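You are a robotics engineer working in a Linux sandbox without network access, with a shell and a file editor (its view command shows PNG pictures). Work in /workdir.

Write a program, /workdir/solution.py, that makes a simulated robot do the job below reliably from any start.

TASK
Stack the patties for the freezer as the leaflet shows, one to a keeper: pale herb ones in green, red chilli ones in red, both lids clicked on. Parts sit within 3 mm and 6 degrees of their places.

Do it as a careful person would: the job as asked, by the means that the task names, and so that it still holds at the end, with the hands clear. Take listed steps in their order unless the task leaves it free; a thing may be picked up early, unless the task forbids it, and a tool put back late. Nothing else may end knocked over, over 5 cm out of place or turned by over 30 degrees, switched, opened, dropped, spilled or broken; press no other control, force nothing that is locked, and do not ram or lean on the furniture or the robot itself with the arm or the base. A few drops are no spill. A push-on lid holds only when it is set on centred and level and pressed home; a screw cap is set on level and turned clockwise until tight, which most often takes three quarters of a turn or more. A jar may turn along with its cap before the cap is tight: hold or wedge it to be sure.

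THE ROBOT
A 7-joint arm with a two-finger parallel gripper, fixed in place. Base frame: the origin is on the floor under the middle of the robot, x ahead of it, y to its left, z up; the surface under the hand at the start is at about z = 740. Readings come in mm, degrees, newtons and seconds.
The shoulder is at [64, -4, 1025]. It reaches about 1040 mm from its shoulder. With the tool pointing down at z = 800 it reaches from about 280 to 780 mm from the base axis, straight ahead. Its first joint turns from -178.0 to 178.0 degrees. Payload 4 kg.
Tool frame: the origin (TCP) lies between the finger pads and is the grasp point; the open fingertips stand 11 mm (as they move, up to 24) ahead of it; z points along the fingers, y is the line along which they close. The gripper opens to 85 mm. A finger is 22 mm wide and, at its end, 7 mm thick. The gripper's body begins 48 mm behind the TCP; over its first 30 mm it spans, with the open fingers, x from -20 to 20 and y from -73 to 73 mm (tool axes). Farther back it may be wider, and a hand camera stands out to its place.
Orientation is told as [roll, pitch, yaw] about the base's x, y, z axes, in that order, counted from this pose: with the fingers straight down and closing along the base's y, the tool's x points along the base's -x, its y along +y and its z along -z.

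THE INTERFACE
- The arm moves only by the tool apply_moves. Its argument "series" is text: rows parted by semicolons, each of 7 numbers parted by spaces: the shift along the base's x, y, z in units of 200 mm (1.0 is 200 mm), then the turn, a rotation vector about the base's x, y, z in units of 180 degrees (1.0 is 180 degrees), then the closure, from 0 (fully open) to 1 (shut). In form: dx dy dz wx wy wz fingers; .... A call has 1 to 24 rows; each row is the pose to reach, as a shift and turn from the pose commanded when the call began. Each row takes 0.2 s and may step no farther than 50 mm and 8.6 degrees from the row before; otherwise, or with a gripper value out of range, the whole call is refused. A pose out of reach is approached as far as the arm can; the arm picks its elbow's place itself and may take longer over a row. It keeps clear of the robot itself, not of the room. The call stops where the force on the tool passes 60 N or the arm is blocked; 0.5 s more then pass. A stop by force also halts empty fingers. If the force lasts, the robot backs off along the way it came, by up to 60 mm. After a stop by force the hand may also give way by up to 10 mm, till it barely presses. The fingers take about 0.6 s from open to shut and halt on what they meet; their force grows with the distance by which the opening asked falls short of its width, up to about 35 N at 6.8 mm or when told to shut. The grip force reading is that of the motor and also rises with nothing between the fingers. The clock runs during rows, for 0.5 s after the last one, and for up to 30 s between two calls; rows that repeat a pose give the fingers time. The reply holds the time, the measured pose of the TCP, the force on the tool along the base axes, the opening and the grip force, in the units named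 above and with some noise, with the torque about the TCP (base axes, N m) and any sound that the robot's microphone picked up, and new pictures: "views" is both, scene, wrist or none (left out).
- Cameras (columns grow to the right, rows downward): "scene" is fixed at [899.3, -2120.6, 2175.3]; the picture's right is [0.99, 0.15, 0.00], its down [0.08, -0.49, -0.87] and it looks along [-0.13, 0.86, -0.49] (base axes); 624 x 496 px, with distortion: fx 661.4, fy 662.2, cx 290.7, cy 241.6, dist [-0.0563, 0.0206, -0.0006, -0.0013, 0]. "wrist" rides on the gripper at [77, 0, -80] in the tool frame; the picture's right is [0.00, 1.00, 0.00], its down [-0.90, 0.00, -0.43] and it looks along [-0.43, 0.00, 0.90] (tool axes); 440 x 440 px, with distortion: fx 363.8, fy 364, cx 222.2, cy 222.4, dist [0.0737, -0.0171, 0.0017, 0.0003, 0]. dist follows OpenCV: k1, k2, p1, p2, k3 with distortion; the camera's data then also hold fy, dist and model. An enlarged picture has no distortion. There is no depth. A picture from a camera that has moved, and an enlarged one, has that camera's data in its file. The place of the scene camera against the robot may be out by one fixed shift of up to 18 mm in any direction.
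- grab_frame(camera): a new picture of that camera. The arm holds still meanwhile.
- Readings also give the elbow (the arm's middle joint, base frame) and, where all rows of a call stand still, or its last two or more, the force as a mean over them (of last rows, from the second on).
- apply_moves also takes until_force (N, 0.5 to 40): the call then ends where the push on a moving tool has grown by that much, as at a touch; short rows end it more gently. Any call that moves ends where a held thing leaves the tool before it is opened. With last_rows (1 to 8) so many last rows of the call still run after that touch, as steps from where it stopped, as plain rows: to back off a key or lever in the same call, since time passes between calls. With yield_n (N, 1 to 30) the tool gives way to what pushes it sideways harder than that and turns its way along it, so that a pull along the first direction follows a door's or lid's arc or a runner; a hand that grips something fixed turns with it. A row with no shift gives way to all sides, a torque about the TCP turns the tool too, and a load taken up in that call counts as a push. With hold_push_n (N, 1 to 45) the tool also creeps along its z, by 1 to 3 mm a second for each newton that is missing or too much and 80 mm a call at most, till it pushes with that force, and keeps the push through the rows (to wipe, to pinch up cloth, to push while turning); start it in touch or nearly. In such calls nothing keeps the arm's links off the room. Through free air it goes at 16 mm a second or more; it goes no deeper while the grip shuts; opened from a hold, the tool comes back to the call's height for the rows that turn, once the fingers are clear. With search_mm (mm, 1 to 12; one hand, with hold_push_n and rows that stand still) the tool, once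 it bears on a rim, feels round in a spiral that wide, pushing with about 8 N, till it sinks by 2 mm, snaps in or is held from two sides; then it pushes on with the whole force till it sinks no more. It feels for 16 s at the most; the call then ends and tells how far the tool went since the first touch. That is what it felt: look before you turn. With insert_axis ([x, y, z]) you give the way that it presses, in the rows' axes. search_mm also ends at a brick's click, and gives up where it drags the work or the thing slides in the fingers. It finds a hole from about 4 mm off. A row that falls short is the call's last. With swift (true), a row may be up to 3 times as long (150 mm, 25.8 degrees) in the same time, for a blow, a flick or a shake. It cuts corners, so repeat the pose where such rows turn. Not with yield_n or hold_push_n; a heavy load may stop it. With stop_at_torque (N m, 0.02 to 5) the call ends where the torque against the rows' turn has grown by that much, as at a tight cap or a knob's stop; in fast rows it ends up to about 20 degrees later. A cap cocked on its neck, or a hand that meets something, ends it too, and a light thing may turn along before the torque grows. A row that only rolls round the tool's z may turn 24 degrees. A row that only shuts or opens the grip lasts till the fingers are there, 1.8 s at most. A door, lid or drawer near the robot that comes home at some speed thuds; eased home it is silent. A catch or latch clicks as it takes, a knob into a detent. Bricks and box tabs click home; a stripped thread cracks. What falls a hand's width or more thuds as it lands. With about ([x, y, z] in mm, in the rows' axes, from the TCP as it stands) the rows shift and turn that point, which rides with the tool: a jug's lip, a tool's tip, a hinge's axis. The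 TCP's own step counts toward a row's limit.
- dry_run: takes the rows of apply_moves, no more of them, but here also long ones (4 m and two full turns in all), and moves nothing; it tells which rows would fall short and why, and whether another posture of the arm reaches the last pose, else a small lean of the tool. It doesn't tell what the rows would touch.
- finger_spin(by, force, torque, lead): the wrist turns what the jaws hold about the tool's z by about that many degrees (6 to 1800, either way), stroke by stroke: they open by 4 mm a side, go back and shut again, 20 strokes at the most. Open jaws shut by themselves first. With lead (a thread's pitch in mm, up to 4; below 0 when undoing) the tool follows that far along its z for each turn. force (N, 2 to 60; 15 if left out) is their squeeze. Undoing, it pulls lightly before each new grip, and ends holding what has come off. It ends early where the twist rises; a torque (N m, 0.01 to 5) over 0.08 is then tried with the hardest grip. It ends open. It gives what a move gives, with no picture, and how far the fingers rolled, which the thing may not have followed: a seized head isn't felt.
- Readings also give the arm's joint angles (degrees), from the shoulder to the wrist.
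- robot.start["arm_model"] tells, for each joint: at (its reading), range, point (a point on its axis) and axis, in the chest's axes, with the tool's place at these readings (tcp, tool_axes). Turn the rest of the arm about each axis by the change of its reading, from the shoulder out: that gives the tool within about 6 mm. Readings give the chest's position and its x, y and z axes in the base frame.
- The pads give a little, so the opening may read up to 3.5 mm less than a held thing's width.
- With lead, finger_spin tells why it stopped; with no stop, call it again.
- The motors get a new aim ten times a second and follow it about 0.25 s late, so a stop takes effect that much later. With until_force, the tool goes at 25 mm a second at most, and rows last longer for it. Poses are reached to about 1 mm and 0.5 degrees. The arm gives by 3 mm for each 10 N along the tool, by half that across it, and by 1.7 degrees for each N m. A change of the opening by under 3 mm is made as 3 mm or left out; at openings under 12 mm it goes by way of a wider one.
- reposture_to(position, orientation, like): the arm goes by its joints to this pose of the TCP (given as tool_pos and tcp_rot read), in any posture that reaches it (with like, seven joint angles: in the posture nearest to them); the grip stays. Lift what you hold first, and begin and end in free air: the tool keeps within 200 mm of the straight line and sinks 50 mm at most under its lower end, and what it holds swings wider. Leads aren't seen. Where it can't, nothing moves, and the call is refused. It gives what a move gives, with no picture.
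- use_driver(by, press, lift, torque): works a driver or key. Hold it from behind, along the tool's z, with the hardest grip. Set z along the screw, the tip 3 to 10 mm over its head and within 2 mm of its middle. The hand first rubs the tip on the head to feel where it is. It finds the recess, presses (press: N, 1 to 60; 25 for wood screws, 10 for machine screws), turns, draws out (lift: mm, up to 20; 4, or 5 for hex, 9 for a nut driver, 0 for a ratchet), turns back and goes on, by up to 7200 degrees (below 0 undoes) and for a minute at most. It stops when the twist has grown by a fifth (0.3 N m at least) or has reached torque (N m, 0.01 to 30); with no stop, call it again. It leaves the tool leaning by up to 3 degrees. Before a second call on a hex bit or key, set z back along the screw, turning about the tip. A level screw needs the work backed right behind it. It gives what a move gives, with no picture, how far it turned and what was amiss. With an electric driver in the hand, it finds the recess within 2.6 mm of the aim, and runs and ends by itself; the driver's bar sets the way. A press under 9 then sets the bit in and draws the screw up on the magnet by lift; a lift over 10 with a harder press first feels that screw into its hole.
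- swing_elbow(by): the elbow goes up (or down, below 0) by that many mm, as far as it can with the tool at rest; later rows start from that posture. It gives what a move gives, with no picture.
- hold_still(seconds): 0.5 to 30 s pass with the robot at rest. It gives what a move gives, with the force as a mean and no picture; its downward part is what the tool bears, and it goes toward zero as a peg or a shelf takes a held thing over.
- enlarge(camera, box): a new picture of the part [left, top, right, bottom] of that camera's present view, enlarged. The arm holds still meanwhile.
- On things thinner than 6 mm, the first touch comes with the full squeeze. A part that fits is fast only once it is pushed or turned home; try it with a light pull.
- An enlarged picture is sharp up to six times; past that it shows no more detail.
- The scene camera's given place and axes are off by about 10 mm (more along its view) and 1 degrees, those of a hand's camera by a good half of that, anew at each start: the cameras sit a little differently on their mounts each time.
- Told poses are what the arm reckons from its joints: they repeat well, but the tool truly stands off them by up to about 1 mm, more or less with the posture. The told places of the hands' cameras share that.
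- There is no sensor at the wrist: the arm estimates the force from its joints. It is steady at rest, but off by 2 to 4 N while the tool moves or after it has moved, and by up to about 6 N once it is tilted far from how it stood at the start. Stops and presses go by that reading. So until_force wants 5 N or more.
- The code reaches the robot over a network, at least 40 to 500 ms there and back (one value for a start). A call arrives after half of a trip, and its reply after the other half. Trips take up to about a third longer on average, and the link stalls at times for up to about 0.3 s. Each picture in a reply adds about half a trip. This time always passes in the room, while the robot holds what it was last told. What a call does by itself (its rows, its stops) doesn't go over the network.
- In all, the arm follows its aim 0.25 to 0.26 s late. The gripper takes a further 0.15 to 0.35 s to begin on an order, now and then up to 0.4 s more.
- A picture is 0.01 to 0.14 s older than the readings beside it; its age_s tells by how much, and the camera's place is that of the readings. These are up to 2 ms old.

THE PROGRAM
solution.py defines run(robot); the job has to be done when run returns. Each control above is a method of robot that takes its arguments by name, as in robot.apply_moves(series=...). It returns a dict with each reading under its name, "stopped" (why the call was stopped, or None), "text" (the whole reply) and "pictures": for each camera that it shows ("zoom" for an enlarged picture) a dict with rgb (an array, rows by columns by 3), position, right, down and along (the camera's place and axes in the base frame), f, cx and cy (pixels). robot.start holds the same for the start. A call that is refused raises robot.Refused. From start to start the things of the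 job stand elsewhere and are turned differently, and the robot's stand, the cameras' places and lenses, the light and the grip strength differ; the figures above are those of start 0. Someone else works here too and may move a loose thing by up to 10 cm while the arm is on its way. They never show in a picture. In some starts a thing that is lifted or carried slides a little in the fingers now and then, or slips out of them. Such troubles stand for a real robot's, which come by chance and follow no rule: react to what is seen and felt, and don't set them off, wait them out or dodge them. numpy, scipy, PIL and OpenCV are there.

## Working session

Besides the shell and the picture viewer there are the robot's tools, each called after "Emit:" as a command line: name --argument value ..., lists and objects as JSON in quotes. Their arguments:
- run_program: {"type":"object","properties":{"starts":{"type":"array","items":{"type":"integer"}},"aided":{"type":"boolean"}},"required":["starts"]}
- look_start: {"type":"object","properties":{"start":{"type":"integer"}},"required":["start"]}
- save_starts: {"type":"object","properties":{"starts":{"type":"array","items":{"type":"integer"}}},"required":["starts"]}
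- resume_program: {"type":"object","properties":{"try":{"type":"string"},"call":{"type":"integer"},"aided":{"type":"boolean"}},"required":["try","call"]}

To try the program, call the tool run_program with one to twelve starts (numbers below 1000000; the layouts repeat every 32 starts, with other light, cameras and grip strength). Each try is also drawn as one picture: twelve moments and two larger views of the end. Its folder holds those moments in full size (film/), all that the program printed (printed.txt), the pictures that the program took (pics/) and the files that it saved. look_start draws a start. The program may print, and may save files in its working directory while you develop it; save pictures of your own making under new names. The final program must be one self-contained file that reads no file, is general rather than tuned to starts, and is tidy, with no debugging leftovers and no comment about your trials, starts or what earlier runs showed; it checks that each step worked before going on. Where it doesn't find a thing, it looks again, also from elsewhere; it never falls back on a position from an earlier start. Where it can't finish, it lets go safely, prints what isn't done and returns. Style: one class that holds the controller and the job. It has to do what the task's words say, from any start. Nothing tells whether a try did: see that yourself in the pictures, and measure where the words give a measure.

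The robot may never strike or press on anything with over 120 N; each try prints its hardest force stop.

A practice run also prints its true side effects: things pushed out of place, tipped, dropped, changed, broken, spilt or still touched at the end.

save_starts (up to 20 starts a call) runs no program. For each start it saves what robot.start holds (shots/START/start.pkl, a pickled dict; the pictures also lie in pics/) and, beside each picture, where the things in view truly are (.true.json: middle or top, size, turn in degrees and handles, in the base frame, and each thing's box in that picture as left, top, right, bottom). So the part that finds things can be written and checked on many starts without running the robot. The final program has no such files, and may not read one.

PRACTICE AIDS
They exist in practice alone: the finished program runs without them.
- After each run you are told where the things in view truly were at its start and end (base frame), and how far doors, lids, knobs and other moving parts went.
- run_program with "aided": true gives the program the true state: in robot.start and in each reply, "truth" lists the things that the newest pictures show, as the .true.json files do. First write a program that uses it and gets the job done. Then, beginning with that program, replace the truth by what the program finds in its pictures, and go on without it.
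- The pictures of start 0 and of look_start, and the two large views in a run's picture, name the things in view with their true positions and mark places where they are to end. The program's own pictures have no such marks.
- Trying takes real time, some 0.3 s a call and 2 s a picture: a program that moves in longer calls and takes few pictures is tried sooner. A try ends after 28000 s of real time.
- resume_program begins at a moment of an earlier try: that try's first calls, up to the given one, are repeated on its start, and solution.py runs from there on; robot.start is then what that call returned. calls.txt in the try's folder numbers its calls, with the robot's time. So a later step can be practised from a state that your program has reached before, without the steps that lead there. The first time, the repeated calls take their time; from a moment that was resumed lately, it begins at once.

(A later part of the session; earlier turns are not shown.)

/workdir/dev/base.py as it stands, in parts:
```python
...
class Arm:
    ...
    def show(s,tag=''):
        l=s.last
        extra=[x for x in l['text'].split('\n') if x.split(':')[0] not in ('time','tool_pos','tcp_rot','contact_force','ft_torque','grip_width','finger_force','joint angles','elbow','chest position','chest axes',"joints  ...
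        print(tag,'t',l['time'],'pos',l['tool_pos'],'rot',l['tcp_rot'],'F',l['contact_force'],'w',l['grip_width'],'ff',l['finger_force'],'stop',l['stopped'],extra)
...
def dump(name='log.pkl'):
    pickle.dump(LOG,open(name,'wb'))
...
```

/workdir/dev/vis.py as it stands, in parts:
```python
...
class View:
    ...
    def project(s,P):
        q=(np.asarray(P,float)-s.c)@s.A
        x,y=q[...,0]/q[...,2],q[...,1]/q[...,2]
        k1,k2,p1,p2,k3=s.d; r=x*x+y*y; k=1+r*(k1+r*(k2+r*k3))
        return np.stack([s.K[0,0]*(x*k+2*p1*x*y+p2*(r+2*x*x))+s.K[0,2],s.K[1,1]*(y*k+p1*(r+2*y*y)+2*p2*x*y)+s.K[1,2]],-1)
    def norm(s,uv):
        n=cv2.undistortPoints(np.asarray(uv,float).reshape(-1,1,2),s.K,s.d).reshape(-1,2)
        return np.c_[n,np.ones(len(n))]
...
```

```bash
cd /workdir; cat > dev/t3.py <<'E'
import pickle,json,sys; sys.path.insert(0,'dev')
from vis import *
L=pickle.load(open('runs/017_start3/log.pkl','rb'))
t=[t for l in L for t in l['truth'] if t['name']=='leaflet'][0]
y=np.radians(t['yaw']); ex=np.array([np.cos(y),np.sin(y),0]); ey=np.array([-ex[1],ex[0],0]); c=np.array([*t['centre'][:2],740.])
ims=[]
for i in (3,4,5,6):
    v=View(L[i]['pic']); im=cv2.resize(L[i]['pic']['rgb'][:,:,::-1],None,fx=1.6,fy=1.6)
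    def line(a,b,col):
        P=c+np.linspace(0,1,30)[:,None]*(np.array(b)-a)@np.array([ex,ey,[0,0,1]])+np.array(a)@np.array([ex,ey,[0,0,1]])
        uv=v.project(P)*1.6; 
        for p in uv:
            if abs(p).max()<2000: cv2.circle(im,tuple(p.astype(int)),1,col,-1)
    for s in (-210,210):
        line([s,-96,0],[s,96,0],(0,255,255))
        line([s,-96,0],[s,-96+124,265],(255,0,255)); line([s,-96,0],[s,96,265],(255,255,0))
    line([-210,-96,0],[210,-96,0],(0,255,255))
    ims.append(im)
cv2.imwrite('dev/s.png',np.vstack([np.hstack(ims[:2]),np.hstack(ims[2:])]))
E
python3 dev/t3.py
```

```text
(no output)
```

View /workdir/dev/s.png

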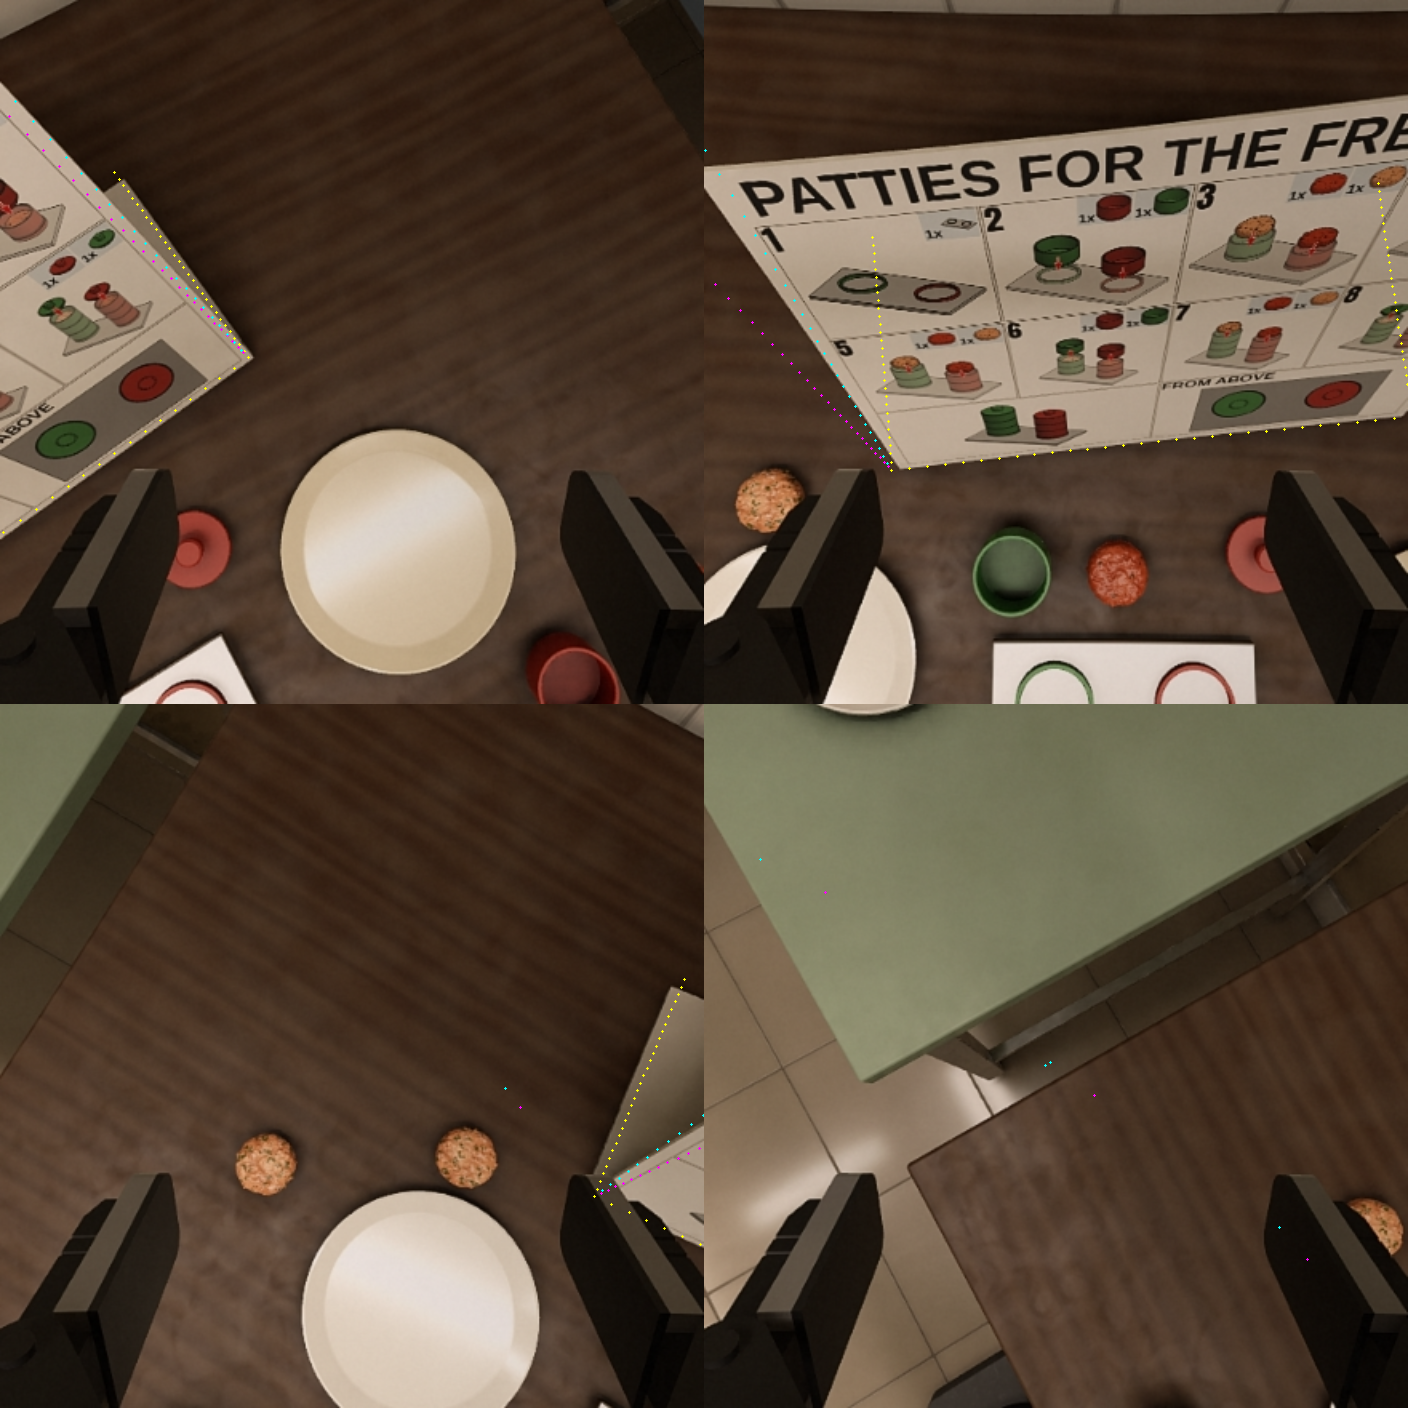

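```bash
mkdir -p /workdir/src; cd /workdir; cat > src/a_vision.py <<'E'
"""Stack patties in keepers on the holder, three to a colour, and click both lids on.

Everything is found with the wrist camera. Lengths are in mm and angles in degrees.
A round thing's pose is the middle of its top face (top) and the direction of its axis.
"""
from types import SimpleNamespace as Record

import cv2
import numpy as np
from scipy.ndimage import map_coordinates, maximum_filter
from scipy.optimize import least_squares
from scipy.spatial.transform import Rotation, Slerp

UP = np.array([0.0, 0.0, 1.0])
TABLE = 740.0
TABLE_RGB = np.array([84.0, 62.0, 44.0])  # pictures are balanced so that the table looks like this
COLOURS = ("green", "red")

# outline: circles (radius, depth under the top) that can bound the thing in a picture;
# band: the outline is a narrow rim rather than an edge; rough: how far it strays from a circle.
SHAPES = {
    "ring": Record(radius=30.5, height=6.0, outline=[(28.9, 0)], band=True, rough=0.4),
    "keeper": Record(radius=30.0, height=36.0, outline=[(28.4, 0)], band=True, rough=0.4),
    "lid": Record(radius=30.0, height=24.0, outline=[(30, 15), (30, 18)], band=False, rough=0.4),
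    "patty": Record(radius=25.5, height=19.0, band=False, rough=1.0,
                    outline=[(21.5, 0), (24, 2), (25, 6), (25, 13), (23, 17)]),
    "plate": Record(radius=95.0, height=13.0, outline=[(95, 0)], band=False, rough=1.2),
}
HOLDER = Record(length=210.0, width=105.0, top=TABLE + 12, ring_gap=110.0, ring_offset=6.5)
LEAFLET = Record(width=420.0, depth=190.0, height=265.0)

# How freely a fit may change x, y, z (mm) and the two tilts (degrees).
ON_SURFACE = (30, 30, 0.3, 0.05, 0.05)
ANY_POSE = (30, 30, 30, 20, 20)


def unit(vector):
    return vector / np.linalg.norm(vector, axis=-1, keepdims=True)


def direction(angle):
    angle = np.radians(angle)
    return np.stack([np.cos(angle), np.sin(angle), 0 * angle], -1)


def apart(a, b):
    """Distance in the horizontal plane."""
    return np.linalg.norm(np.asarray(a)[..., :2] - np.asarray(b)[..., :2], axis=-1)


def slant(axis):
    return np.degrees(np.arccos(np.clip(axis[2], -1, 1)))


def upright(axis):
    """The shortest turn that takes the vertical to axis."""
    hinge = np.cross(UP, axis) + [1e-9, 0, 0]
    return Rotation.from_rotvec(unit(hinge) * slant(axis), degrees=True)


# ---------------------------------------------------------------- pictures

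def make_view(picture, mount, gains, fingers):
    """A picture with its camera; mount corrects the camera's told pose, fingers hide a part."""
    told = Rotation.from_matrix(np.array([picture[k] for k in ("right", "down", "along")]).T)
    view = Record(told=told, told_origin=np.array(picture["position"], float),
                  focal=np.array([picture["f"], picture.get("fy", picture["f"])]),
                  centre=np.array([picture["cx"], picture["cy"]]),
                  distortion=picture.get("dist", np.zeros(5)), raw=picture["rgb"], fingers=fingers)
    develop(view, mount, gains)
    return view


def camera_pose(view, mount):
    return (view.told_origin + view.told.apply(mount[:3]),
            (view.told * Rotation.from_rotvec(mount[3:6], degrees=True)).as_matrix())


def develop(view, mount, gains):
    view.origin, view.axes = camera_pose(view, mount)
    view.rgb = cv2.GaussianBlur(view.raw.astype(np.float32), (0, 0), 0.7) * np.float32(gains)
    for finger in view.fingers:
        hide(view, finger)


def hide(view, points):
    """Blank the part of the picture that the hull of these points covers."""
    pixels = project(view, points, field=2.5)
    pixels = pixels[np.isfinite(pixels[:, 0])]
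    if len(pixels) > 2:
        mask = np.zeros(view.rgb.shape[:2], np.uint8)
        cv2.fillConvexPoly(mask, cv2.convexHull(pixels.astype(np.int32)), 1)
        view.rgb[mask > 0] = np.nan


def project(view, points, field=1.0):
    local = (points - view.origin) @ view.axes
    depth = np.where(local[..., 2] > 1, local[..., 2], np.nan)
    x, y = local[..., 0] / depth, local[..., 1] / depth
    k1, k2, p1, p2, k3 = view.distortion
    r = np.where(x * x + y * y < field, x * x + y * y, np.nan)
    scale = 1 + r * (k1 + r * (k2 + r * k3))
    return view.centre + view.focal * np.stack([x * scale + 2 * p1 * x * y + p2 * (r + 2 * x * x),
                                                y * scale + 2 * p2 * x * y + p1 * (r + 2 * y * y)], -1)


def sample(view, image, points):
    """The image's values at these places; nan where they are out of sight."""
    pixels = np.nan_to_num(project(view, points), nan=-9)
    return map_coordinates(image, [pixels[..., 1], pixels[..., 0]], order=1, cval=np.nan)


def channel(view, kind, colour):
    """An image in which such a thing is brighter than what lies round it."""
    r, g, b = view.rgb.transpose(2, 0, 1)
    if kind in ("plate", "leaflet"):
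        return (g + b) / 2
    if colour == "red":
        return r - (g + b) / 2
    return r - b if kind == "patty" else g - (r + b) / 2


def hue(view, top, axis, radii):
    """Median log(red / green) on these circles round top."""
    spokes = upright(axis).apply(direction(np.arange(0, 360, 15)))
    points = top + np.multiply.outer(radii, spokes)
    ratio = np.log((sample(view, view.rgb[..., 0], points) + 6) / (sample(view, view.rgb[..., 1], points) + 6))
    return np.nanmedian(ratio) if np.isfinite(ratio).any() else np.nan


def right_colour(view, thing):
    """Whether the colours in and on the outline suit the thing."""
    centre = thing.top - thing.axis * (15 if thing.kind == "lid" else 0)
    inside = hue(view, centre, thing.axis, [8, 14, 20])
    if thing.kind == "plate":
        return True
    if thing.kind == "ring":
        return -0.12 < inside < 0.3
    if thing.kind == "patty" and thing.colour == "green":
        return 0.15 < inside < 0.56
    return inside < -0.08 if thing.colour == "green" else inside > (0.56 if thing.kind == "patty" else 0.4)


# ---------------------------------------------------------------- outlines

def edge_strength(view, image, shape, top, axis, span):
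    """Outline points, their outward directions, and the edge's strength at offsets along these."""
    spokes = upright(axis).apply(direction(np.arange(0, 360, 4)))
    radius, depth = np.array(shape.outline, float).T
    aside, above = (spokes @ (view.origin - top))[:, None], axis @ (view.origin - top)
    outermost = ((radius - aside) / (abs(above) + depth)).argmax(1)
    points = top + spokes * radius[outermost, None] - axis * depth[outermost, None]
    pixel = np.linalg.norm(view.origin - top) / view.focal[0]
    offsets = np.arange(-span, span + 0.01, 0.2)

    def fall(at):
        inner, outer = (sample(view, image, points[:, None] + spokes[:, None] * (offsets + at + side)[:, None])
                        for side in (-pixel, pixel))
        return inner - outer

    if shape.band:
        strength = np.sqrt(np.maximum(fall(1.5), 0) * np.maximum(-fall(-1.5), 0))
    else:
        strength = np.maximum(fall(0), 0)
    return points, spokes, offsets, strength, pixel


def best_shift(view, image, shape, top, axis, span):
    """Slide the outline in its plane to where it meets most edges; also tells how well it does."""
    _, spokes, offsets, strength, _ = edge_strength(view, image, shape, top, axis, span)
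    steps = np.arange(-span, span + 0.01, 0.7)
    shifts = np.array([(x, y, 0) for x in steps for y in steps if np.hypot(x, y) <= span])
    shifts = upright(axis).apply(shifts)
    columns = np.rint((shifts @ spokes.T + span) / 0.2).astype(int).clip(0, len(offsets) - 1)
    merit = np.sqrt(np.nan_to_num(strength))[np.arange(len(spokes)), columns].mean(1)
    return top + shifts[merit.argmax()], merit.max()


def fit(view, kind, colour, top, axis=UP, span=8.0, freedom=ON_SURFACE):
    """Fit a thing's outline near the given pose.

    Of the result, seen is the share of the outline in sight and match the share of that on an edge.
    """
    shape, image = SHAPES[kind], channel(view, kind, colour)
    top, _ = best_shift(view, image, shape, np.array(top, float), axis, span)
    stiffness, change = 1 / np.array(freedom, float), np.zeros(5)
    for window in (3.0, 2.4, 2.0, 2.0):
        points, spokes, offsets, strength, pixel = edge_strength(view, image, shape, top, axis, window)
        seen = np.isfinite(strength).all(1)
        strength = np.nan_to_num(strength)
        offset, peak = offsets[strength.argmax(1)], strength.max(1) * seen
        floor = max(1.5 if shape.band else 4.0, 0.25 * np.percentile(peak, 75))
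        found = (peak > floor) & (abs(offset) < window - 0.1)
        rays = points - view.origin
        gradient = spokes - np.outer((spokes * rays).sum(1) / (rays @ axis), axis)
        frame = upright(axis).as_matrix()
        slopes = np.c_[gradient @ frame, np.radians(np.cross(points - top, gradient) @ frame[:, :2])]
        noise = shape.rough + 0.4 * pixel
        step = np.zeros(5)
        for _ in range(5):
            weight = found / (1 + ((offset - slopes @ step) / (0.6 * noise)) ** 2) / (1.5 * noise) ** 2
            step = np.linalg.solve(slopes.T * weight @ slopes + np.diag(stiffness ** 2),
                                   slopes.T * weight @ offset - stiffness ** 2 * change)
        change += step
        top = top + frame @ step[:3]
        axis = Rotation.from_rotvec(frame[:, :2] @ step[3:], degrees=True).apply(axis)
    good = found & (abs(offset - slopes @ step) < noise)
    return Record(kind=kind, colour=colour, top=top, axis=axis, seen=seen.mean(),
                  match=good.sum() / max(seen.sum(), 1), contrast=np.median(peak[good]) if good.any() else 0,
                  edge=(points + spokes * offset[:, None])[good], distance=np.linalg.norm(view.origin - top))


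def candidates(view, kind, colour, height, centre, reach):
    """Places near centre where the picture resembles such a thing with its top at this height."""
    shape, cell = SHAPES[kind], 4.0 if kind == "plate" else 1.5
    radius, depth = max(shape.outline)
    steps = np.arange(-reach - radius - 10, reach + radius + 10, cell)
    grid = np.stack(np.meshgrid(centre[0] + steps, centre[1] + steps, [height - min(depth, 15)]), -1)[:, :, 0]
    plan = sample(view, channel(view, kind, colour), grid)
    rows, columns = np.gradient(plan)
    scale = np.hypot(rows, columns) + 4
    rows, columns = (np.nan_to_num(part / scale).astype(np.float32) for part in (rows, columns))
    count = int((radius + 8) / cell)
    y, x = np.mgrid[-count:count + 1, -count:count + 1] * cell
    r = np.hypot(x, y) + 1e-6
    if shape.band:
        ring = np.exp(-((r - radius - 1.8) / 1.5) ** 2) - np.exp(-((r - radius + 1.8) / 1.5) ** 2)
    else:
        ring = np.exp(-((r - radius) / (2 * cell)) ** 2)
    ring /= abs(ring).sum()
    vote = -cv2.filter2D(columns, -1, ring * x / r) - cv2.filter2D(rows, -1, ring * y / r)
    peaks = (vote == maximum_filter(vote, count | 1)) & (vote > 0.07) & (apart(grid, centre) < reach)
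    return [np.array([*place[:2], height]) for place in grid[peaks][np.argsort(-vote[peaks])][:8]]


def convincing(thing):
    return thing.seen > (0.4 if thing.kind == "plate" else 0.6) and thing.match > 0.7


# ---------------------------------------------------------------- the leaflet and the camera's mount

def leaflet_face(foot, facing):
    """Corners of the leaflet's board; foot is the middle of its lower edge, facing points to its back."""
    side, rise = direction(facing + 90) * LEAFLET.width / 2, direction(facing) * LEAFLET.depth + UP * LEAFLET.height
    return np.array([foot - side, foot + side, foot + side + rise, foot - side + rise])


def find_leaflet(views):
    """The pose at which the lower and side edges of a pale, leaning board fit the pictures best."""
    along, up = np.linspace(-0.48, 0.48, 13), np.linspace(0.03, 0.6, 6)
    border = np.r_[np.c_[along, 0 * along], np.c_[0 * up - 0.5, up], np.c_[0 * up + 0.5, up]]
    outward = np.r_[[(0, -1)] * 13, [(-1, 0)] * 6, [(1, 0)] * 6] / np.array([LEAFLET.width, 325.0])
    images = [channel(view, "leaflet", None) for view in views]

    def merit(poses, gap):
        foot = np.c_[poses[:, :2], np.full(len(poses), TABLE)][:, None]
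        side = LEAFLET.width * direction(poses[:, 2] + 90)[:, None]
        rise = (LEAFLET.depth * direction(poses[:, 2]) + LEAFLET.height * UP)[:, None]
        total, count = 0, 0
        for view, image in zip(views, images):
            inner, outer = (sample(view, image, foot + side * at[:, :1] + rise * at[:, 1:])
                            for at in (border - gap * outward, border + gap * outward))
            contrast = np.minimum(inner, 130) - outer - np.maximum(outer - 80, 0)
            total, count = total + np.nan_to_num(contrast), count + np.isfinite(contrast)
        return (total / np.maximum(count, 1)).mean(1)

    poses = np.array([(*(reach * direction(bearing))[:2], bearing + turn) for reach in range(450, 1100, 20)
                      for bearing in np.arange(-60, 100, 1200 / reach) for turn in range(-42, 43, 6)])
    for gap, step in ((16, None), (8, (5, 5, 1.5)), (4, (2, 2, 0.5))):
        if step:
            poses = best + np.mgrid[-4:5, -4:5, -4:5].reshape(3, -1).T * step
        scores = merit(poses, gap)
        best = poses[scores.argmax()]
    return Record(foot=np.array([*best[:2], TABLE]), facing=best[2], score=scores.max())


def solve_mount(sightings, mount):
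    """The camera's mounting error that makes all sightings (view, ring) of the two rings agree."""
    rays = [(ring.edge - view.origin) @ view.axes for view, ring in sightings]
    level, radius = HOLDER.top + SHAPES["ring"].height, SHAPES["ring"].outline[0][0]
    centres = [np.mean([ring.top[:2] for _, ring in sightings if ring.colour == c], 0) for c in COLOURS]

    def misfit(x):
        centres, errors = x[8:].reshape(2, 2), []
        for (view, ring), local in zip(sightings, rays):
            origin, axes = camera_pose(view, x)
            sight = local @ axes.T
            points = origin + sight * ((level + x[6] - origin[2]) / sight[:, 2:])
            errors.append(apart(points, centres[COLOURS.index(ring.colour)]) - radius - x[7])
        return np.concatenate(errors + [x[:8] / [15, 15, 15, 2, 2, 2, 0.5, 0.3]])

    result = least_squares(misfit, np.r_[mount, 0, 0, np.ravel(centres)], loss="soft_l1", f_scale=0.3)
    return result.x[:6], np.mean(abs(result.fun))
E
cat > dev/t4.py <<'E'
import pickle,sys,time; sys.path.insert(0,'src')
from a_vision import *
np.set_printoptions(precision=2,suppress=True,linewidth=200)
def tip(w): return np.interp(w,[0,20,40,50,60,70,85],[24,24,22.4,20.8,19,16.2,11])
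def fing(l):
    T=Rotation.from_matrix(l['R']@np.diag([-1.,1,-1])); w=l['w']
    return [l['p']+T.apply([(x,s*(w/2+y),tip(w)+z) for x in(-12,12) for y,z in((0,1),(8,1),(0,-20),(0,-40),(18,-40),(0,-55),(30,-55))]) for s in(-1,1)]
def gains_of(pics):
    px=np.concatenate([p['rgb'][:290:4,::4].reshape(-1,3) for p in pics]).astype(float)
    px=px[(px[:,0]>1.12*px[:,1])&(px[:,0]<1.9*px[:,1])&(px[:,1]>25)]
    px=px[px[:,1]<np.percentile(px[:,1],60)]
    return TABLE_RGB/np.median(px,0)
NAME={('patty','green'):'herb patty',('patty','red'):'chilli patty',('plate','green'):'patty plate'}
if __name__=='__main__':
  for run in sys.argv[1:]:
    L=pickle.load(open(f'runs/{run}/log.pkl','rb'))
    gains=gains_of([l['pic'] for l in L if l['tag']=='calib']); print(gains)
    mount=np.zeros(6)
    V=[make_view(l['pic'],mount,gains,fing(l)) for l in L if l['tag']=='survey']
    t=time.time(); lf=find_leaflet(V); print(lf.foot+95*direction(lf.facing),lf.facing-90,lf.score,time.time()-t,[(t['centre'],t['yaw']) for l in L[:10] for t in l['truth'] if t['name']=='leaflet'][:1])
    H=[t for l in L[:10] for t in l['truth'] if 'holder' in t['name']][0]
    S=[]
    for l in L:
        if l['tag']=='calib':
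            v=make_view(l['pic'],mount,gains,fing(l))
            for c in COLOURS:
                for p in candidates(v,'ring',c,758,H['centre'],120):
                    f=fit(v,'ring',c,p,freedom=(30,30,4,.05,.05))
                    if convincing(f) and right_colour(v,f): S.append((v,f))
    mount,err=solve_mount(S,mount); print(len(S),mount,err)
    pickle.dump((mount,gains),open(f'runs/{run}/cal.pkl','wb'))
    for v,f in S: develop(v,mount,gains); g=fit(v,'ring',f.colour,f.top,freedom=ANY_POSE); print('  ',f.colour,g.top,g.axis*57,'%.2f'%g.match)
    TR={(t['name'],tuple(t['centre'])):t for l in L[:10] for t in l['truth']}
    for v in V:
        t=time.time(); develop(v,mount,gains); hide(v,np.concatenate([np.linspace(a,b,20) for a,b in zip(leaflet_face(lf.foot,lf.facing),np.roll(leaflet_face(lf.foot,lf.facing),1,0))]))
        c=v.origin+v.axes[:,2]*(TABLE-v.origin[2])/v.axes[2,2]; s=''
        for k in ('plate','keeper','lid','patty','ring'):
            for col in COLOURS[:1 if k=='plate' else 2]:
                for p in candidates(v,k,col,(TABLE if k!='ring' else 752)+SHAPES[k].height,c,400):
                    f=fit(v,k,col,p)
                    if f.match>0.45 and f.seen>0.4 and right_colour(v,f):
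                        n=NAME.get((k,col),col+' '+k); d=min([apart(f.top,t['centre']) for t in TR.values() if t['name']==n]+[999])
                        if k=='ring': d=abs(apart(f.top,H['centre'])-55)
                        s+='%s%s %.2f/%.2f/%d e%.0f; '%('' if d<8 else '***',col[0]+k[:3],f.seen,f.match,f.contrast,d)
        print('%.1fs'%(time.time()-t),s)
E
python3 dev/t4.py 017_start0 017_start3
```

```text
[1.45 1.55 1.57]
[741.13 519.96 740.  ] -42.6666666666667 49.45850189208984 3.192155361175537 [([744.0, 519.0, 873.0], -43.0)]
8 [-3.06 -2.    2.47  0.13  2.59 -8.91] 0.1533571810360602
   green [638.26 366.14 753.62] [-0.88  2.28 56.95] 1.00
   red [571.49 283.41 755.88] [-2.2   0.49 56.96] 0.13
   green [638.63 366.23 752.09] [-1.34  0.77 56.98] 1.00
   red [568.88 281.15 766.55] [ 3.9  -7.59 56.36] 0.11
   green [638.48 366.2  752.71] [ 0.01  0.46 57.  ] 1.00
   red [579.92 285.51 779.9 ] [-13.26 -10.46  54.44] 0.32
   green [638.37 366.14 752.2 ] [-0.04 -0.72 57.  ] 1.00
   red [577.12 275.16 750.88] [ 0.69  0.12 57.  ] 1.00
1.2s ***gpla 0.49/0.82/207 e34; ***rkee 1.00/0.99/36 e28; ***rkee 1.00/0.87/28 e11; rkee 1.00/0.61/33 e8; ***glid 1.00/0.56/43 e25; ***rlid 1.00/0.71/59 e25; ***rlid 1.00/0.49/38 e346; ***rpat 1.00/0.53/69 e28; 
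0.9s 
0.8s 
0.9s 
1.2s ***gpla 1.00/0.52/167 e25; ***gkee 0.51/0.46/4 e204; ***rkee 1.00/0.96/33 e35; ***rkee 1.00/0.99/29 e29; ***rkee 0.88/0.68/30 e45; ***glid 0.57/0.78/37 e56; ***rlid 1.00/0.48/52 e139; ***gpat 1.00/0.48/22 e361; ***gpat 0.77/0.57/48 e271; ***rpat 1.00/0.90/58 e16; ***rpat 1.00/0.48/62 e30; 
1.2s ***gpla 0.63/0.63/172 e44; ***glid 0.78/1.00/36 e51; ***gpat 1.00/0.52/66 e49; ***rpat 1.00/0.96/57 e44; ***rpat 0.89/0.85/60 e39; grin 1.00/1.00/22 e1; ***rrin 1.00/1.00/53 e14; 
1.1s ***gpla 0.84/1.00/172 e35; ***gkee 0.47/0.83/16 e52; ***glid 0.60/0.72/14 e381; gpat 1.00/0.73/46 e5; ***gpat 1.00/0.49/53 e31; ***gpat 0.49/0.68/56 e53; 
1.0s ***gpat 0.74/0.54/52 e43; 
1.2s ***gkee 1.00/1.00/19 e24; ***glid 0.59/0.85/18 e263; ***gpat 1.00/0.80/58 e37; 
1.2s ***gpla 1.00/0.56/205 e16; ***gkee 1.00/0.97/17 e23; ***gkee 1.00/0.51/20 e11; ***glid 1.00/0.99/36 e36; ***glid 1.00/0.64/38 e427; ***rlid 1.00/0.83/55 e39; ***rlid 0.62/0.55/56 e219; gpat 1.00/0.84/57 e3; ***rpat 0.66/0.93/55 e43; ***grin 1.00/1.00/31 e27; ***rrin 1.00/1.00/59 e26; 
[1.35 1.48 1.52]
[788.59 -68.28 740.  ] -83.41549295774644 37.693082860310874 3.11798357963562 [([798.0, -63.0, 873.0], -84.0)]
numpy/_core/fromnumeric.py:3860: RuntimeWarning: Mean of empty slice.
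  return _methods._mean(a, axis=axis, dtype=dtype,
numpy/_core/_methods.py:144: RuntimeWarning: invalid value encountered in scalar divide
  ret = ret.dtype.type(ret / rcount)
Traceback (most recent call last):
  File "/workdir/dev/t4.py", line 30, in <module>
    mount,err=solve_mount(S,mount); print(len(S),mount,err)
              ~~~~~~~~~~~^^^^^^^^^
  File "/workdir/src/a_vision.py", line 292, in solve_mount
    result = least_squares(misfit, np.r_[mount, 0, 0, np.ravel(centres)], loss="soft_l1", f_scale=0.3)
ValueError: Initial guess is outside of provided bounds
```

```bash
cd /workdir; cat > dev/t5.py <<'E'
import sys; sys.path.insert(0,'dev')
from t4 import *
for run in sys.argv[1:]:
    L=pickle.load(open(f'runs/{run}/log.pkl','rb'))
    gains=gains_of([l['pic'] for l in L if l['tag']=='calib']); mount=np.zeros(6)
    H=[t for l in L[:10] for t in l['truth'] if 'holder' in t['name']][0]
    for l in L:
        if l['tag']=='calib':
            v=make_view(l['pic'],mount,gains,fing(l))
            print(l['p'],[ (t['centre'],t['yaw']) for t in l['truth'] if 'holder' in t['name']],l['pic'].get('age_s'))
            for c in COLOURS:
                for p in candidates(v,'ring',c,758,H['centre'],120)[:2]:
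                    f=fit(v,'ring',c,p,freedom=(30,30,4,.05,.05))
                    print('   ',c,p,f.top,'%.2f %.2f %d hue %.2f'%(f.seen,f.match,f.contrast,hue(v,f.top,UP,[8,14,20])))
E
python3 dev/t5.py 017_start0 017_start3
```

```text
[538.7 286.6 982.3] [([601.0, 324.0, 749.0], -133.0)] 0.11
    green [638.6 363.1 758. ] [639.18 363.76 756.01] 1.00 1.00 29 hue 0.04
    green [557.6 283.6 758. ] [559.31 285.37 756.46] 1.00 0.26 4 hue 0.00
    red [565.1 283.6 758. ] [564.37 283.93 754.43] 1.00 1.00 55 hue 0.00
    red [527.6 325.6 758. ] [526.21 325.77 758.76] 1.00 0.16 26 hue 0.23
[604.8 306.7 966.3] [([601.0, 324.0, 749.0], -133.0)] 0.122
    green [640.1 357.1 758. ] [640.27 357.17 755.43] 1.00 1.00 31 hue 0.03
    green [563.6 285.1 758. ] [561.56 281.91 757.26] 1.00 0.23 5 hue -0.01
    red [565.1 277.6 758. ] [565.08 277.4  755.81] 1.00 1.00 66 hue -0.01
    red [578.6 352.6 758. ] [575.63 355.55 758.29] 1.00 0.22 12 hue -0.00
[576.8 309.3 884.8] [([601.0, 324.0, 749.0], -133.0)] 0.125
    green [641.6 361.6 758. ] [641.54 361.47 755.53] 1.00 1.00 28 hue 0.03
    green [560.6 282.1 758. ] [562.44 282.27 759.67] 1.00 0.27 4 hue -0.01
    red [566.6 282.1 758. ] [566.33 281.76 755.58] 1.00 1.00 58 hue -0.01
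    red [532.1 325.6 758. ] [529.75 325.22 758.28] 1.00 0.14 48 hue 0.20
[587.7 334.9 964.1] [([601.0, 324.0, 749.0], -133.0)] 0.124
    green [646.1 364.6 758. ] [646.39 364.47 756.25] 1.00 1.00 30 hue 0.04
    green [572.6 291.1 758. ] [571.98 290.24 756.58] 1.00 0.26 5 hue -0.01
    red [572.6 285.1 758. ] [571.39 284.75 754.42] 1.00 1.00 62 hue -0.01
    red [569.6 340.6 758. ] [569.81 341.85 758.52] 1.00 0.18 21 hue 0.01
[420.  -41.8 982.8] [([493.0, -50.0, 749.0], -90.0)] 0.023
    green [496.1  -0.4 758. ] [495.06   2.01 754.28] 1.00 0.37 30 hue -0.00
    green [431.6  10.1 758. ] [431.66   9.66 759.61] 1.00 0.20 17 hue 0.16
    red [ 496.1 -102.4  758. ] [ 493.71 -103.48  754.92] 1.00 0.34 62 hue 0.00
    red [440.6 -96.4 758. ] [440.55 -96.77 757.75] 1.00 0.12 36 hue 0.17
[485.8 -64.1 965.8] [([493.0, -50.0, 749.0], -90.0)] 0.029
    green [500.6  -3.4 758. ] [498.03  -3.9  754.83] 1.00 0.31 30 hue -0.01
    green [586.1 -54.4 758. ] [588.49 -53.95 757.79] 1.00 0.14 2 hue 0.81
    red [ 500.6 -105.4  758. ] [ 497.85 -107.44  755.26] 1.00 0.34 62 hue -0.01
    red [445.1 -97.9 758. ] [444.93 -98.6  757.78] 1.00 0.11 45 hue 0.16
[463.8 -46.  883.7] [([493.0, -50.0, 749.0], -90.0)] 0.014
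    green [491.6  -1.9 758. ] [492.59  -2.98 760.63] 1.00 0.33 28 hue -0.01
    green [454.1 -36.4 758. ] [453.66 -36.79 757.23] 1.00 0.19 11 hue -0.03
    red [ 491.6 -100.9  758. ] [ 492.06 -101.06  760.03] 1.00 0.33 60 hue -0.01
    red [442.1 -94.9 758. ] [440.82 -96.14 757.26] 1.00 0.13 45 hue 0.18
[490.1 -34.7 965.2] [([493.0, -50.0, 749.0], -90.0)] 0.041
    green [497.6   4.1 758. ] [496.08   6.43 754.5 ] 1.00 0.36 28 hue -0.01
    green [589.1 -46.9 758. ] [586.11 -40.8  757.67] 1.00 0.17 2 hue 0.81
    red [497.6 -97.9 758. ] [495.71 -96.72 755.31] 1.00 0.31 70 hue -0.01
    red [443.6 -93.4 758. ] [441.63 -94.11 757.18] 1.00 0.13 46 hue 0.16
```

```bash
cd /workdir; python3 - <<'E'
import pickle,cv2,numpy as np
ims=[]
for run in ('017_start0','017_start3'):
    L=pickle.load(open(f'runs/{run}/log.pkl','rb'))
    for l in [L[12],[l for l in L if l['tag']=='low green keeper'][0],[l for l in L if l['tag']=='done green keeper'][0]]:
        ims.append(cv2.resize(l['pic']['rgb'][:,:,::-1],None,fx=1.3,fy=1.3))
        print({k:v for k,v in l['pic'].items() if k in('f','fy','cx','cy','dist')})
cv2.imwrite('dev/s.png',np.vstack([np.hstack(ims[:3]),np.hstack(ims[3:])]))
E
```

```text
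{'f': 363.8, 'cx': 222.2, 'cy': 222.4, 'fy': 364.0, 'dist': array([ 0.0737, -0.0171,  0.0017,  0.0003,  0.    ])}
{'f': 363.8, 'cx': 222.2, 'cy': 222.4, 'fy': 364.0, 'dist': array([ 0.0737, -0.0171,  0.0017,  0.0003,  0.    ])}
{'f': 363.8, 'cx': 222.2, 'cy': 222.4, 'fy': 364.0, 'dist': array([ 0.0737, -0.0171,  0.0017,  0.0003,  0.    ])}
{'f': 363.8, 'cx': 222.2, 'cy': 222.4, 'fy': 364.0, 'dist': array([ 0.0737, -0.0171,  0.0017,  0.0003,  0.    ])}
{'f': 363.8, 'cx': 222.2, 'cy': 222.4, 'fy': 364.0, 'dist': array([ 0.0737, -0.0171,  0.0017,  0.0003,  0.    ])}
{'f': 363.8, 'cx': 222.2, 'cy': 222.4, 'fy': 364.0, 'dist': array([ 0.0737, -0.0171,  0.0017,  0.0003,  0.    ])}
```

View /workdir/dev/s.png

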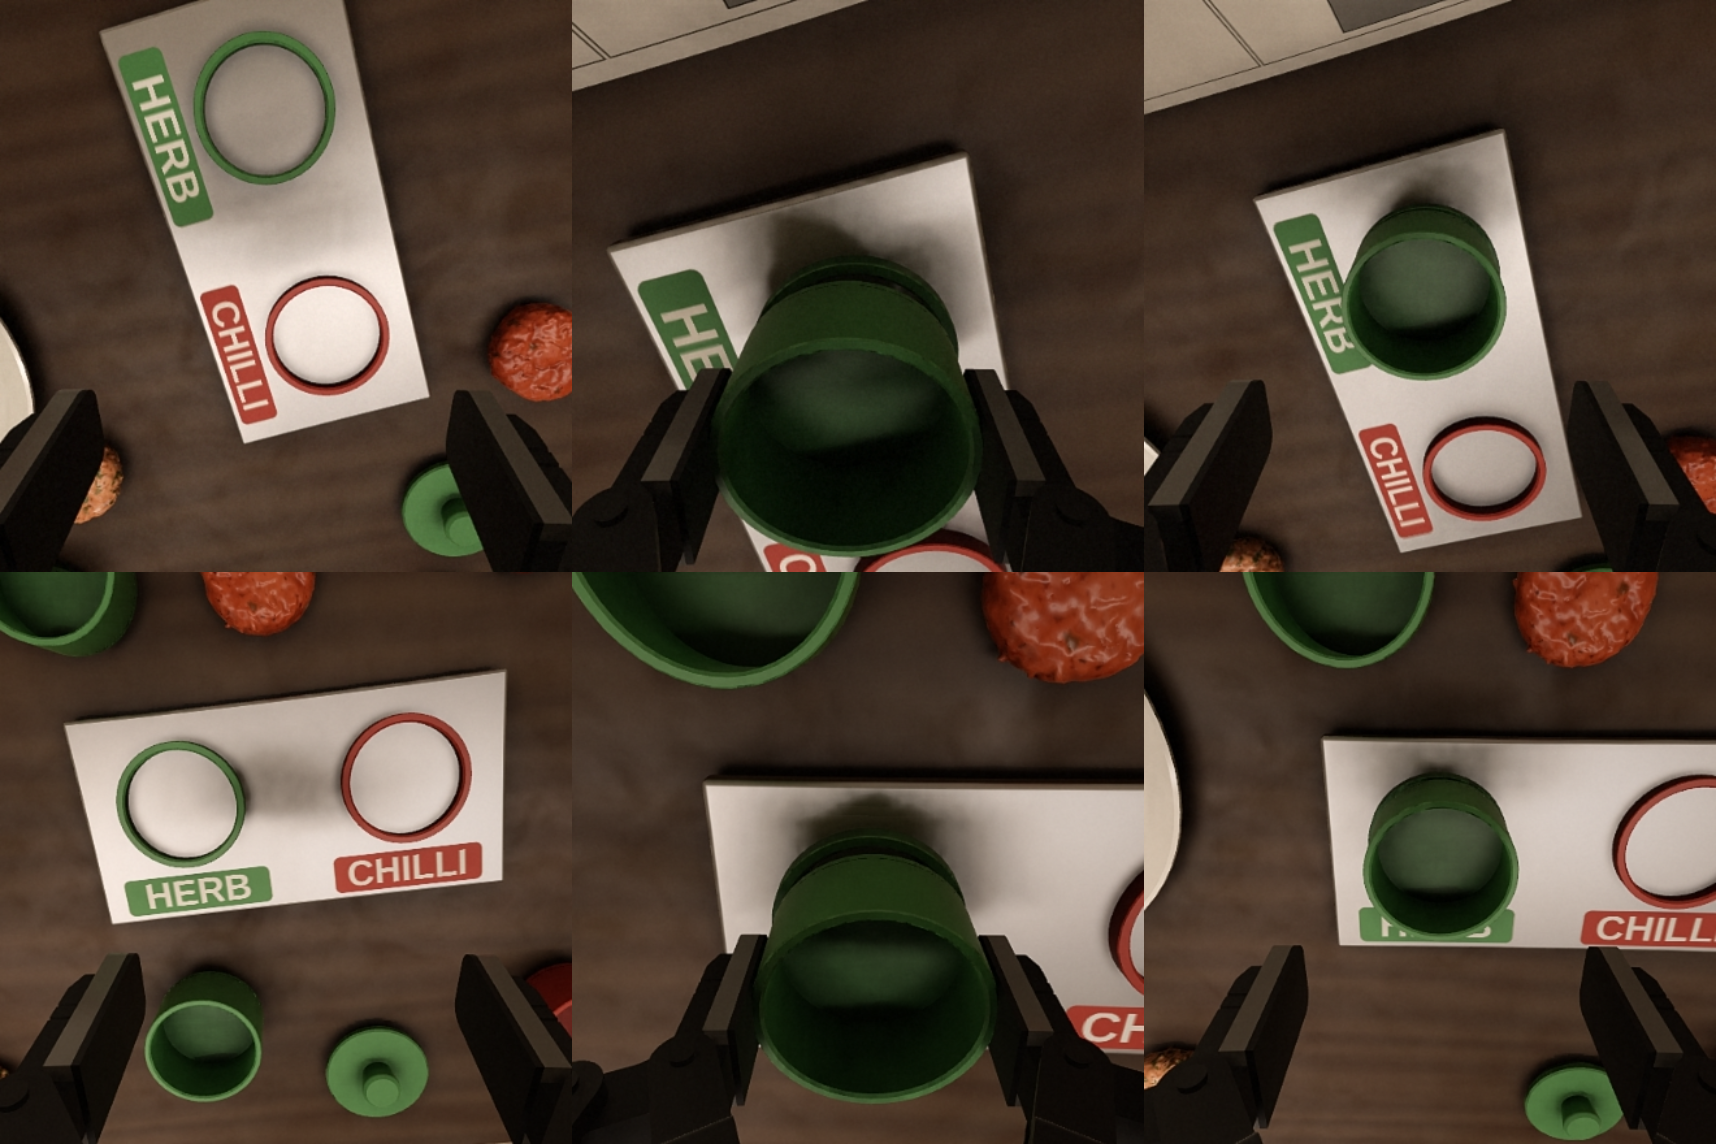

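```bash
cd /workdir; cat > dev/t6.py <<'E'
import sys; sys.path.insert(0,'dev')
from t4 import *
for s in list(range(16))+list(range(64,72)):
    d=pickle.load(open(f'shots/{s}/start.pkl','rb')); p=d['pictures']['wrist']
    T=Rotation.from_euler('xyz',d['tcp_rot'],degrees=True).as_matrix()@np.diag([-1.,1,-1])
    print(s,T.T@(np.array(p['position'])-d['tool_pos']),T.T@np.array(p['along']),p['f'],p['cx'],p['rgb'].shape,end='\n' if s%2 else ' | ')
L=pickle.load(open('runs/017_start3/log.pkl','rb'))
gains=gains_of([l['pic'] for l in L if l['tag']=='calib'])
for l in L[10:14]:
    v=make_view(l['pic'],np.zeros(6),gains,fing(l)); T=l['R']@np.diag([-1.,1,-1]); print(T.T@(v.origin-l['p']),T.T@v.axes[:,2])
    for c,xy in (('green',(497,3)),('red',(497,-103))):
        best=None
        for z in range(735,770,3):
            q=v.origin+(np.array([*xy,758])-v.origin)*(z-v.origin[2])/(758-v.origin[2])
            f=fit(v,'ring',c,q,span=12,freedom=(30,30,10,.05,.05))
            if best is None or f.match>best.match: best=f
        print('   ',c,best.top,best.match,best.distance)
E
python3 dev/t6.py
```

```text
0 [ 76.4    0.37 -80.  ] [-0.43 -0.    0.9 ] 363.8 222.2 (440, 440, 3) | 1 [ 77.14   0.47 -79.66] [-0.43  0.    0.9 ] 363.8 222.2 (440, 440, 3)
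2 [ 77.1  -0.7 -79.8] [-0.43  0.    0.9 ] 363.8 222.2 (440, 440, 3) | 3 [ 73.    0.4 -72.8] [-0.43 -0.    0.9 ] 363.8 222.2 (440, 440, 3)
4 [ 77.1  -0.3 -79.5] [-0.43  0.    0.9 ] 363.8 222.2 (440, 440, 3) | 5 [ 77.54   0.5  -79.26] [-0.43  0.    0.9 ] 363.8 222.2 (440, 440, 3)
6 [ 76.7  -0.5 -79.6] [-0.43 -0.    0.9 ] 363.8 222.2 (440, 440, 3) | 7 [ 77.   -0.2 -79.7] [-0.43 -0.    0.9 ] 363.8 222.2 (440, 440, 3)
8 [ 76.76   0.37 -79.83] [-0.43  0.    0.9 ] 363.8 222.2 (440, 440, 3) | 9 [ 77.3  -0.4 -79.6] [-0.43  0.    0.9 ] 363.8 222.2 (440, 440, 3)
10 [ 76.84   0.6  -79.57] [-0.43  0.    0.9 ] 363.8 222.2 (440, 440, 3) | 11 [ 76.94   0.4  -79.77] [-0.43 -0.    0.9 ] 363.8 222.2 (440, 440, 3)
12 [ 76.9    0.76 -79.5 ] [-0.43  0.    0.9 ] 363.8 222.2 (440, 440, 3) | 13 [ 77.1   0.6 -79.5] [-0.43 -0.    0.9 ] 363.8 222.2 (440, 440, 3)
14 [ 76.6   -0.63 -79.6 ] [-0.43  0.    0.9 ] 363.8 222.2 (440, 440, 3) | 15 [ 77.1  -1.  -79.6] [-0.43  0.    0.9 ] 363.8 222.2 (440, 440, 3)
64 [ 77.4   0.3 -79.8] [-0.43 -0.    0.9 ] 363.8 222.2 (440, 440, 3) | 65 [ 77.46   0.7  -79.54] [-0.43  0.    0.9 ] 363.8 222.2 (440, 440, 3)
66 [ 76.4   0.4 -79.7] [-0.43  0.    0.9 ] 363.8 222.2 (440, 440, 3) | 67 [ 77.14   0.57 -79.46] [-0.43 -0.    0.9 ] 363.8 222.2 (440, 440, 3)
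68 [ 76.94   0.26 -79.77] [-0.43 -0.    0.9 ] 363.8 222.2 (440, 440, 3) | 69 [ 77.3  -0.2 -79.7] [-0.43 -0.    0.9 ] 363.8 222.2 (440, 440, 3)
70 [ 76.6   0.4 -79.4] [-0.43 -0.    0.9 ] 363.8 222.2 (440, 440, 3) | 71 [ 77.34   0.03 -79.87] [-0.43 -0.    0.9 ] 363.8 222.2 (440, 440, 3)
[ 73.71   0.01 -72.46] [-0.43  0.    0.9 ]
    green [498.37   3.22 736.7 ] 1.0 348.7148994327125
    red [ 498.06 -106.39  734.91] 1.0 351.9636454203078
[ 74.18   0.31 -72.08] [-0.43 -0.    0.9 ]
    green [498.92  -2.33 736.44] 1.0 314.2639969901451
    red [ 498.28 -112.04  736.13] 1.0 330.4138481638904
[ 73.93  -0.12 -72.58] [-0.43  0.    0.9 ]
    green [493.01   3.02 737.37] 1.0 239.12225212731474
    red [ 492.41 -106.75  736.46] 1.0 239.60184283951085
[ 73.46  -0.33 -72.45] [-0.43  0.    0.9 ]
    green [496.87  10.79 736.59] 1.0 329.4587898306858
    red [496.25 -98.97 735.48] 1.0 314.00557932537635
```

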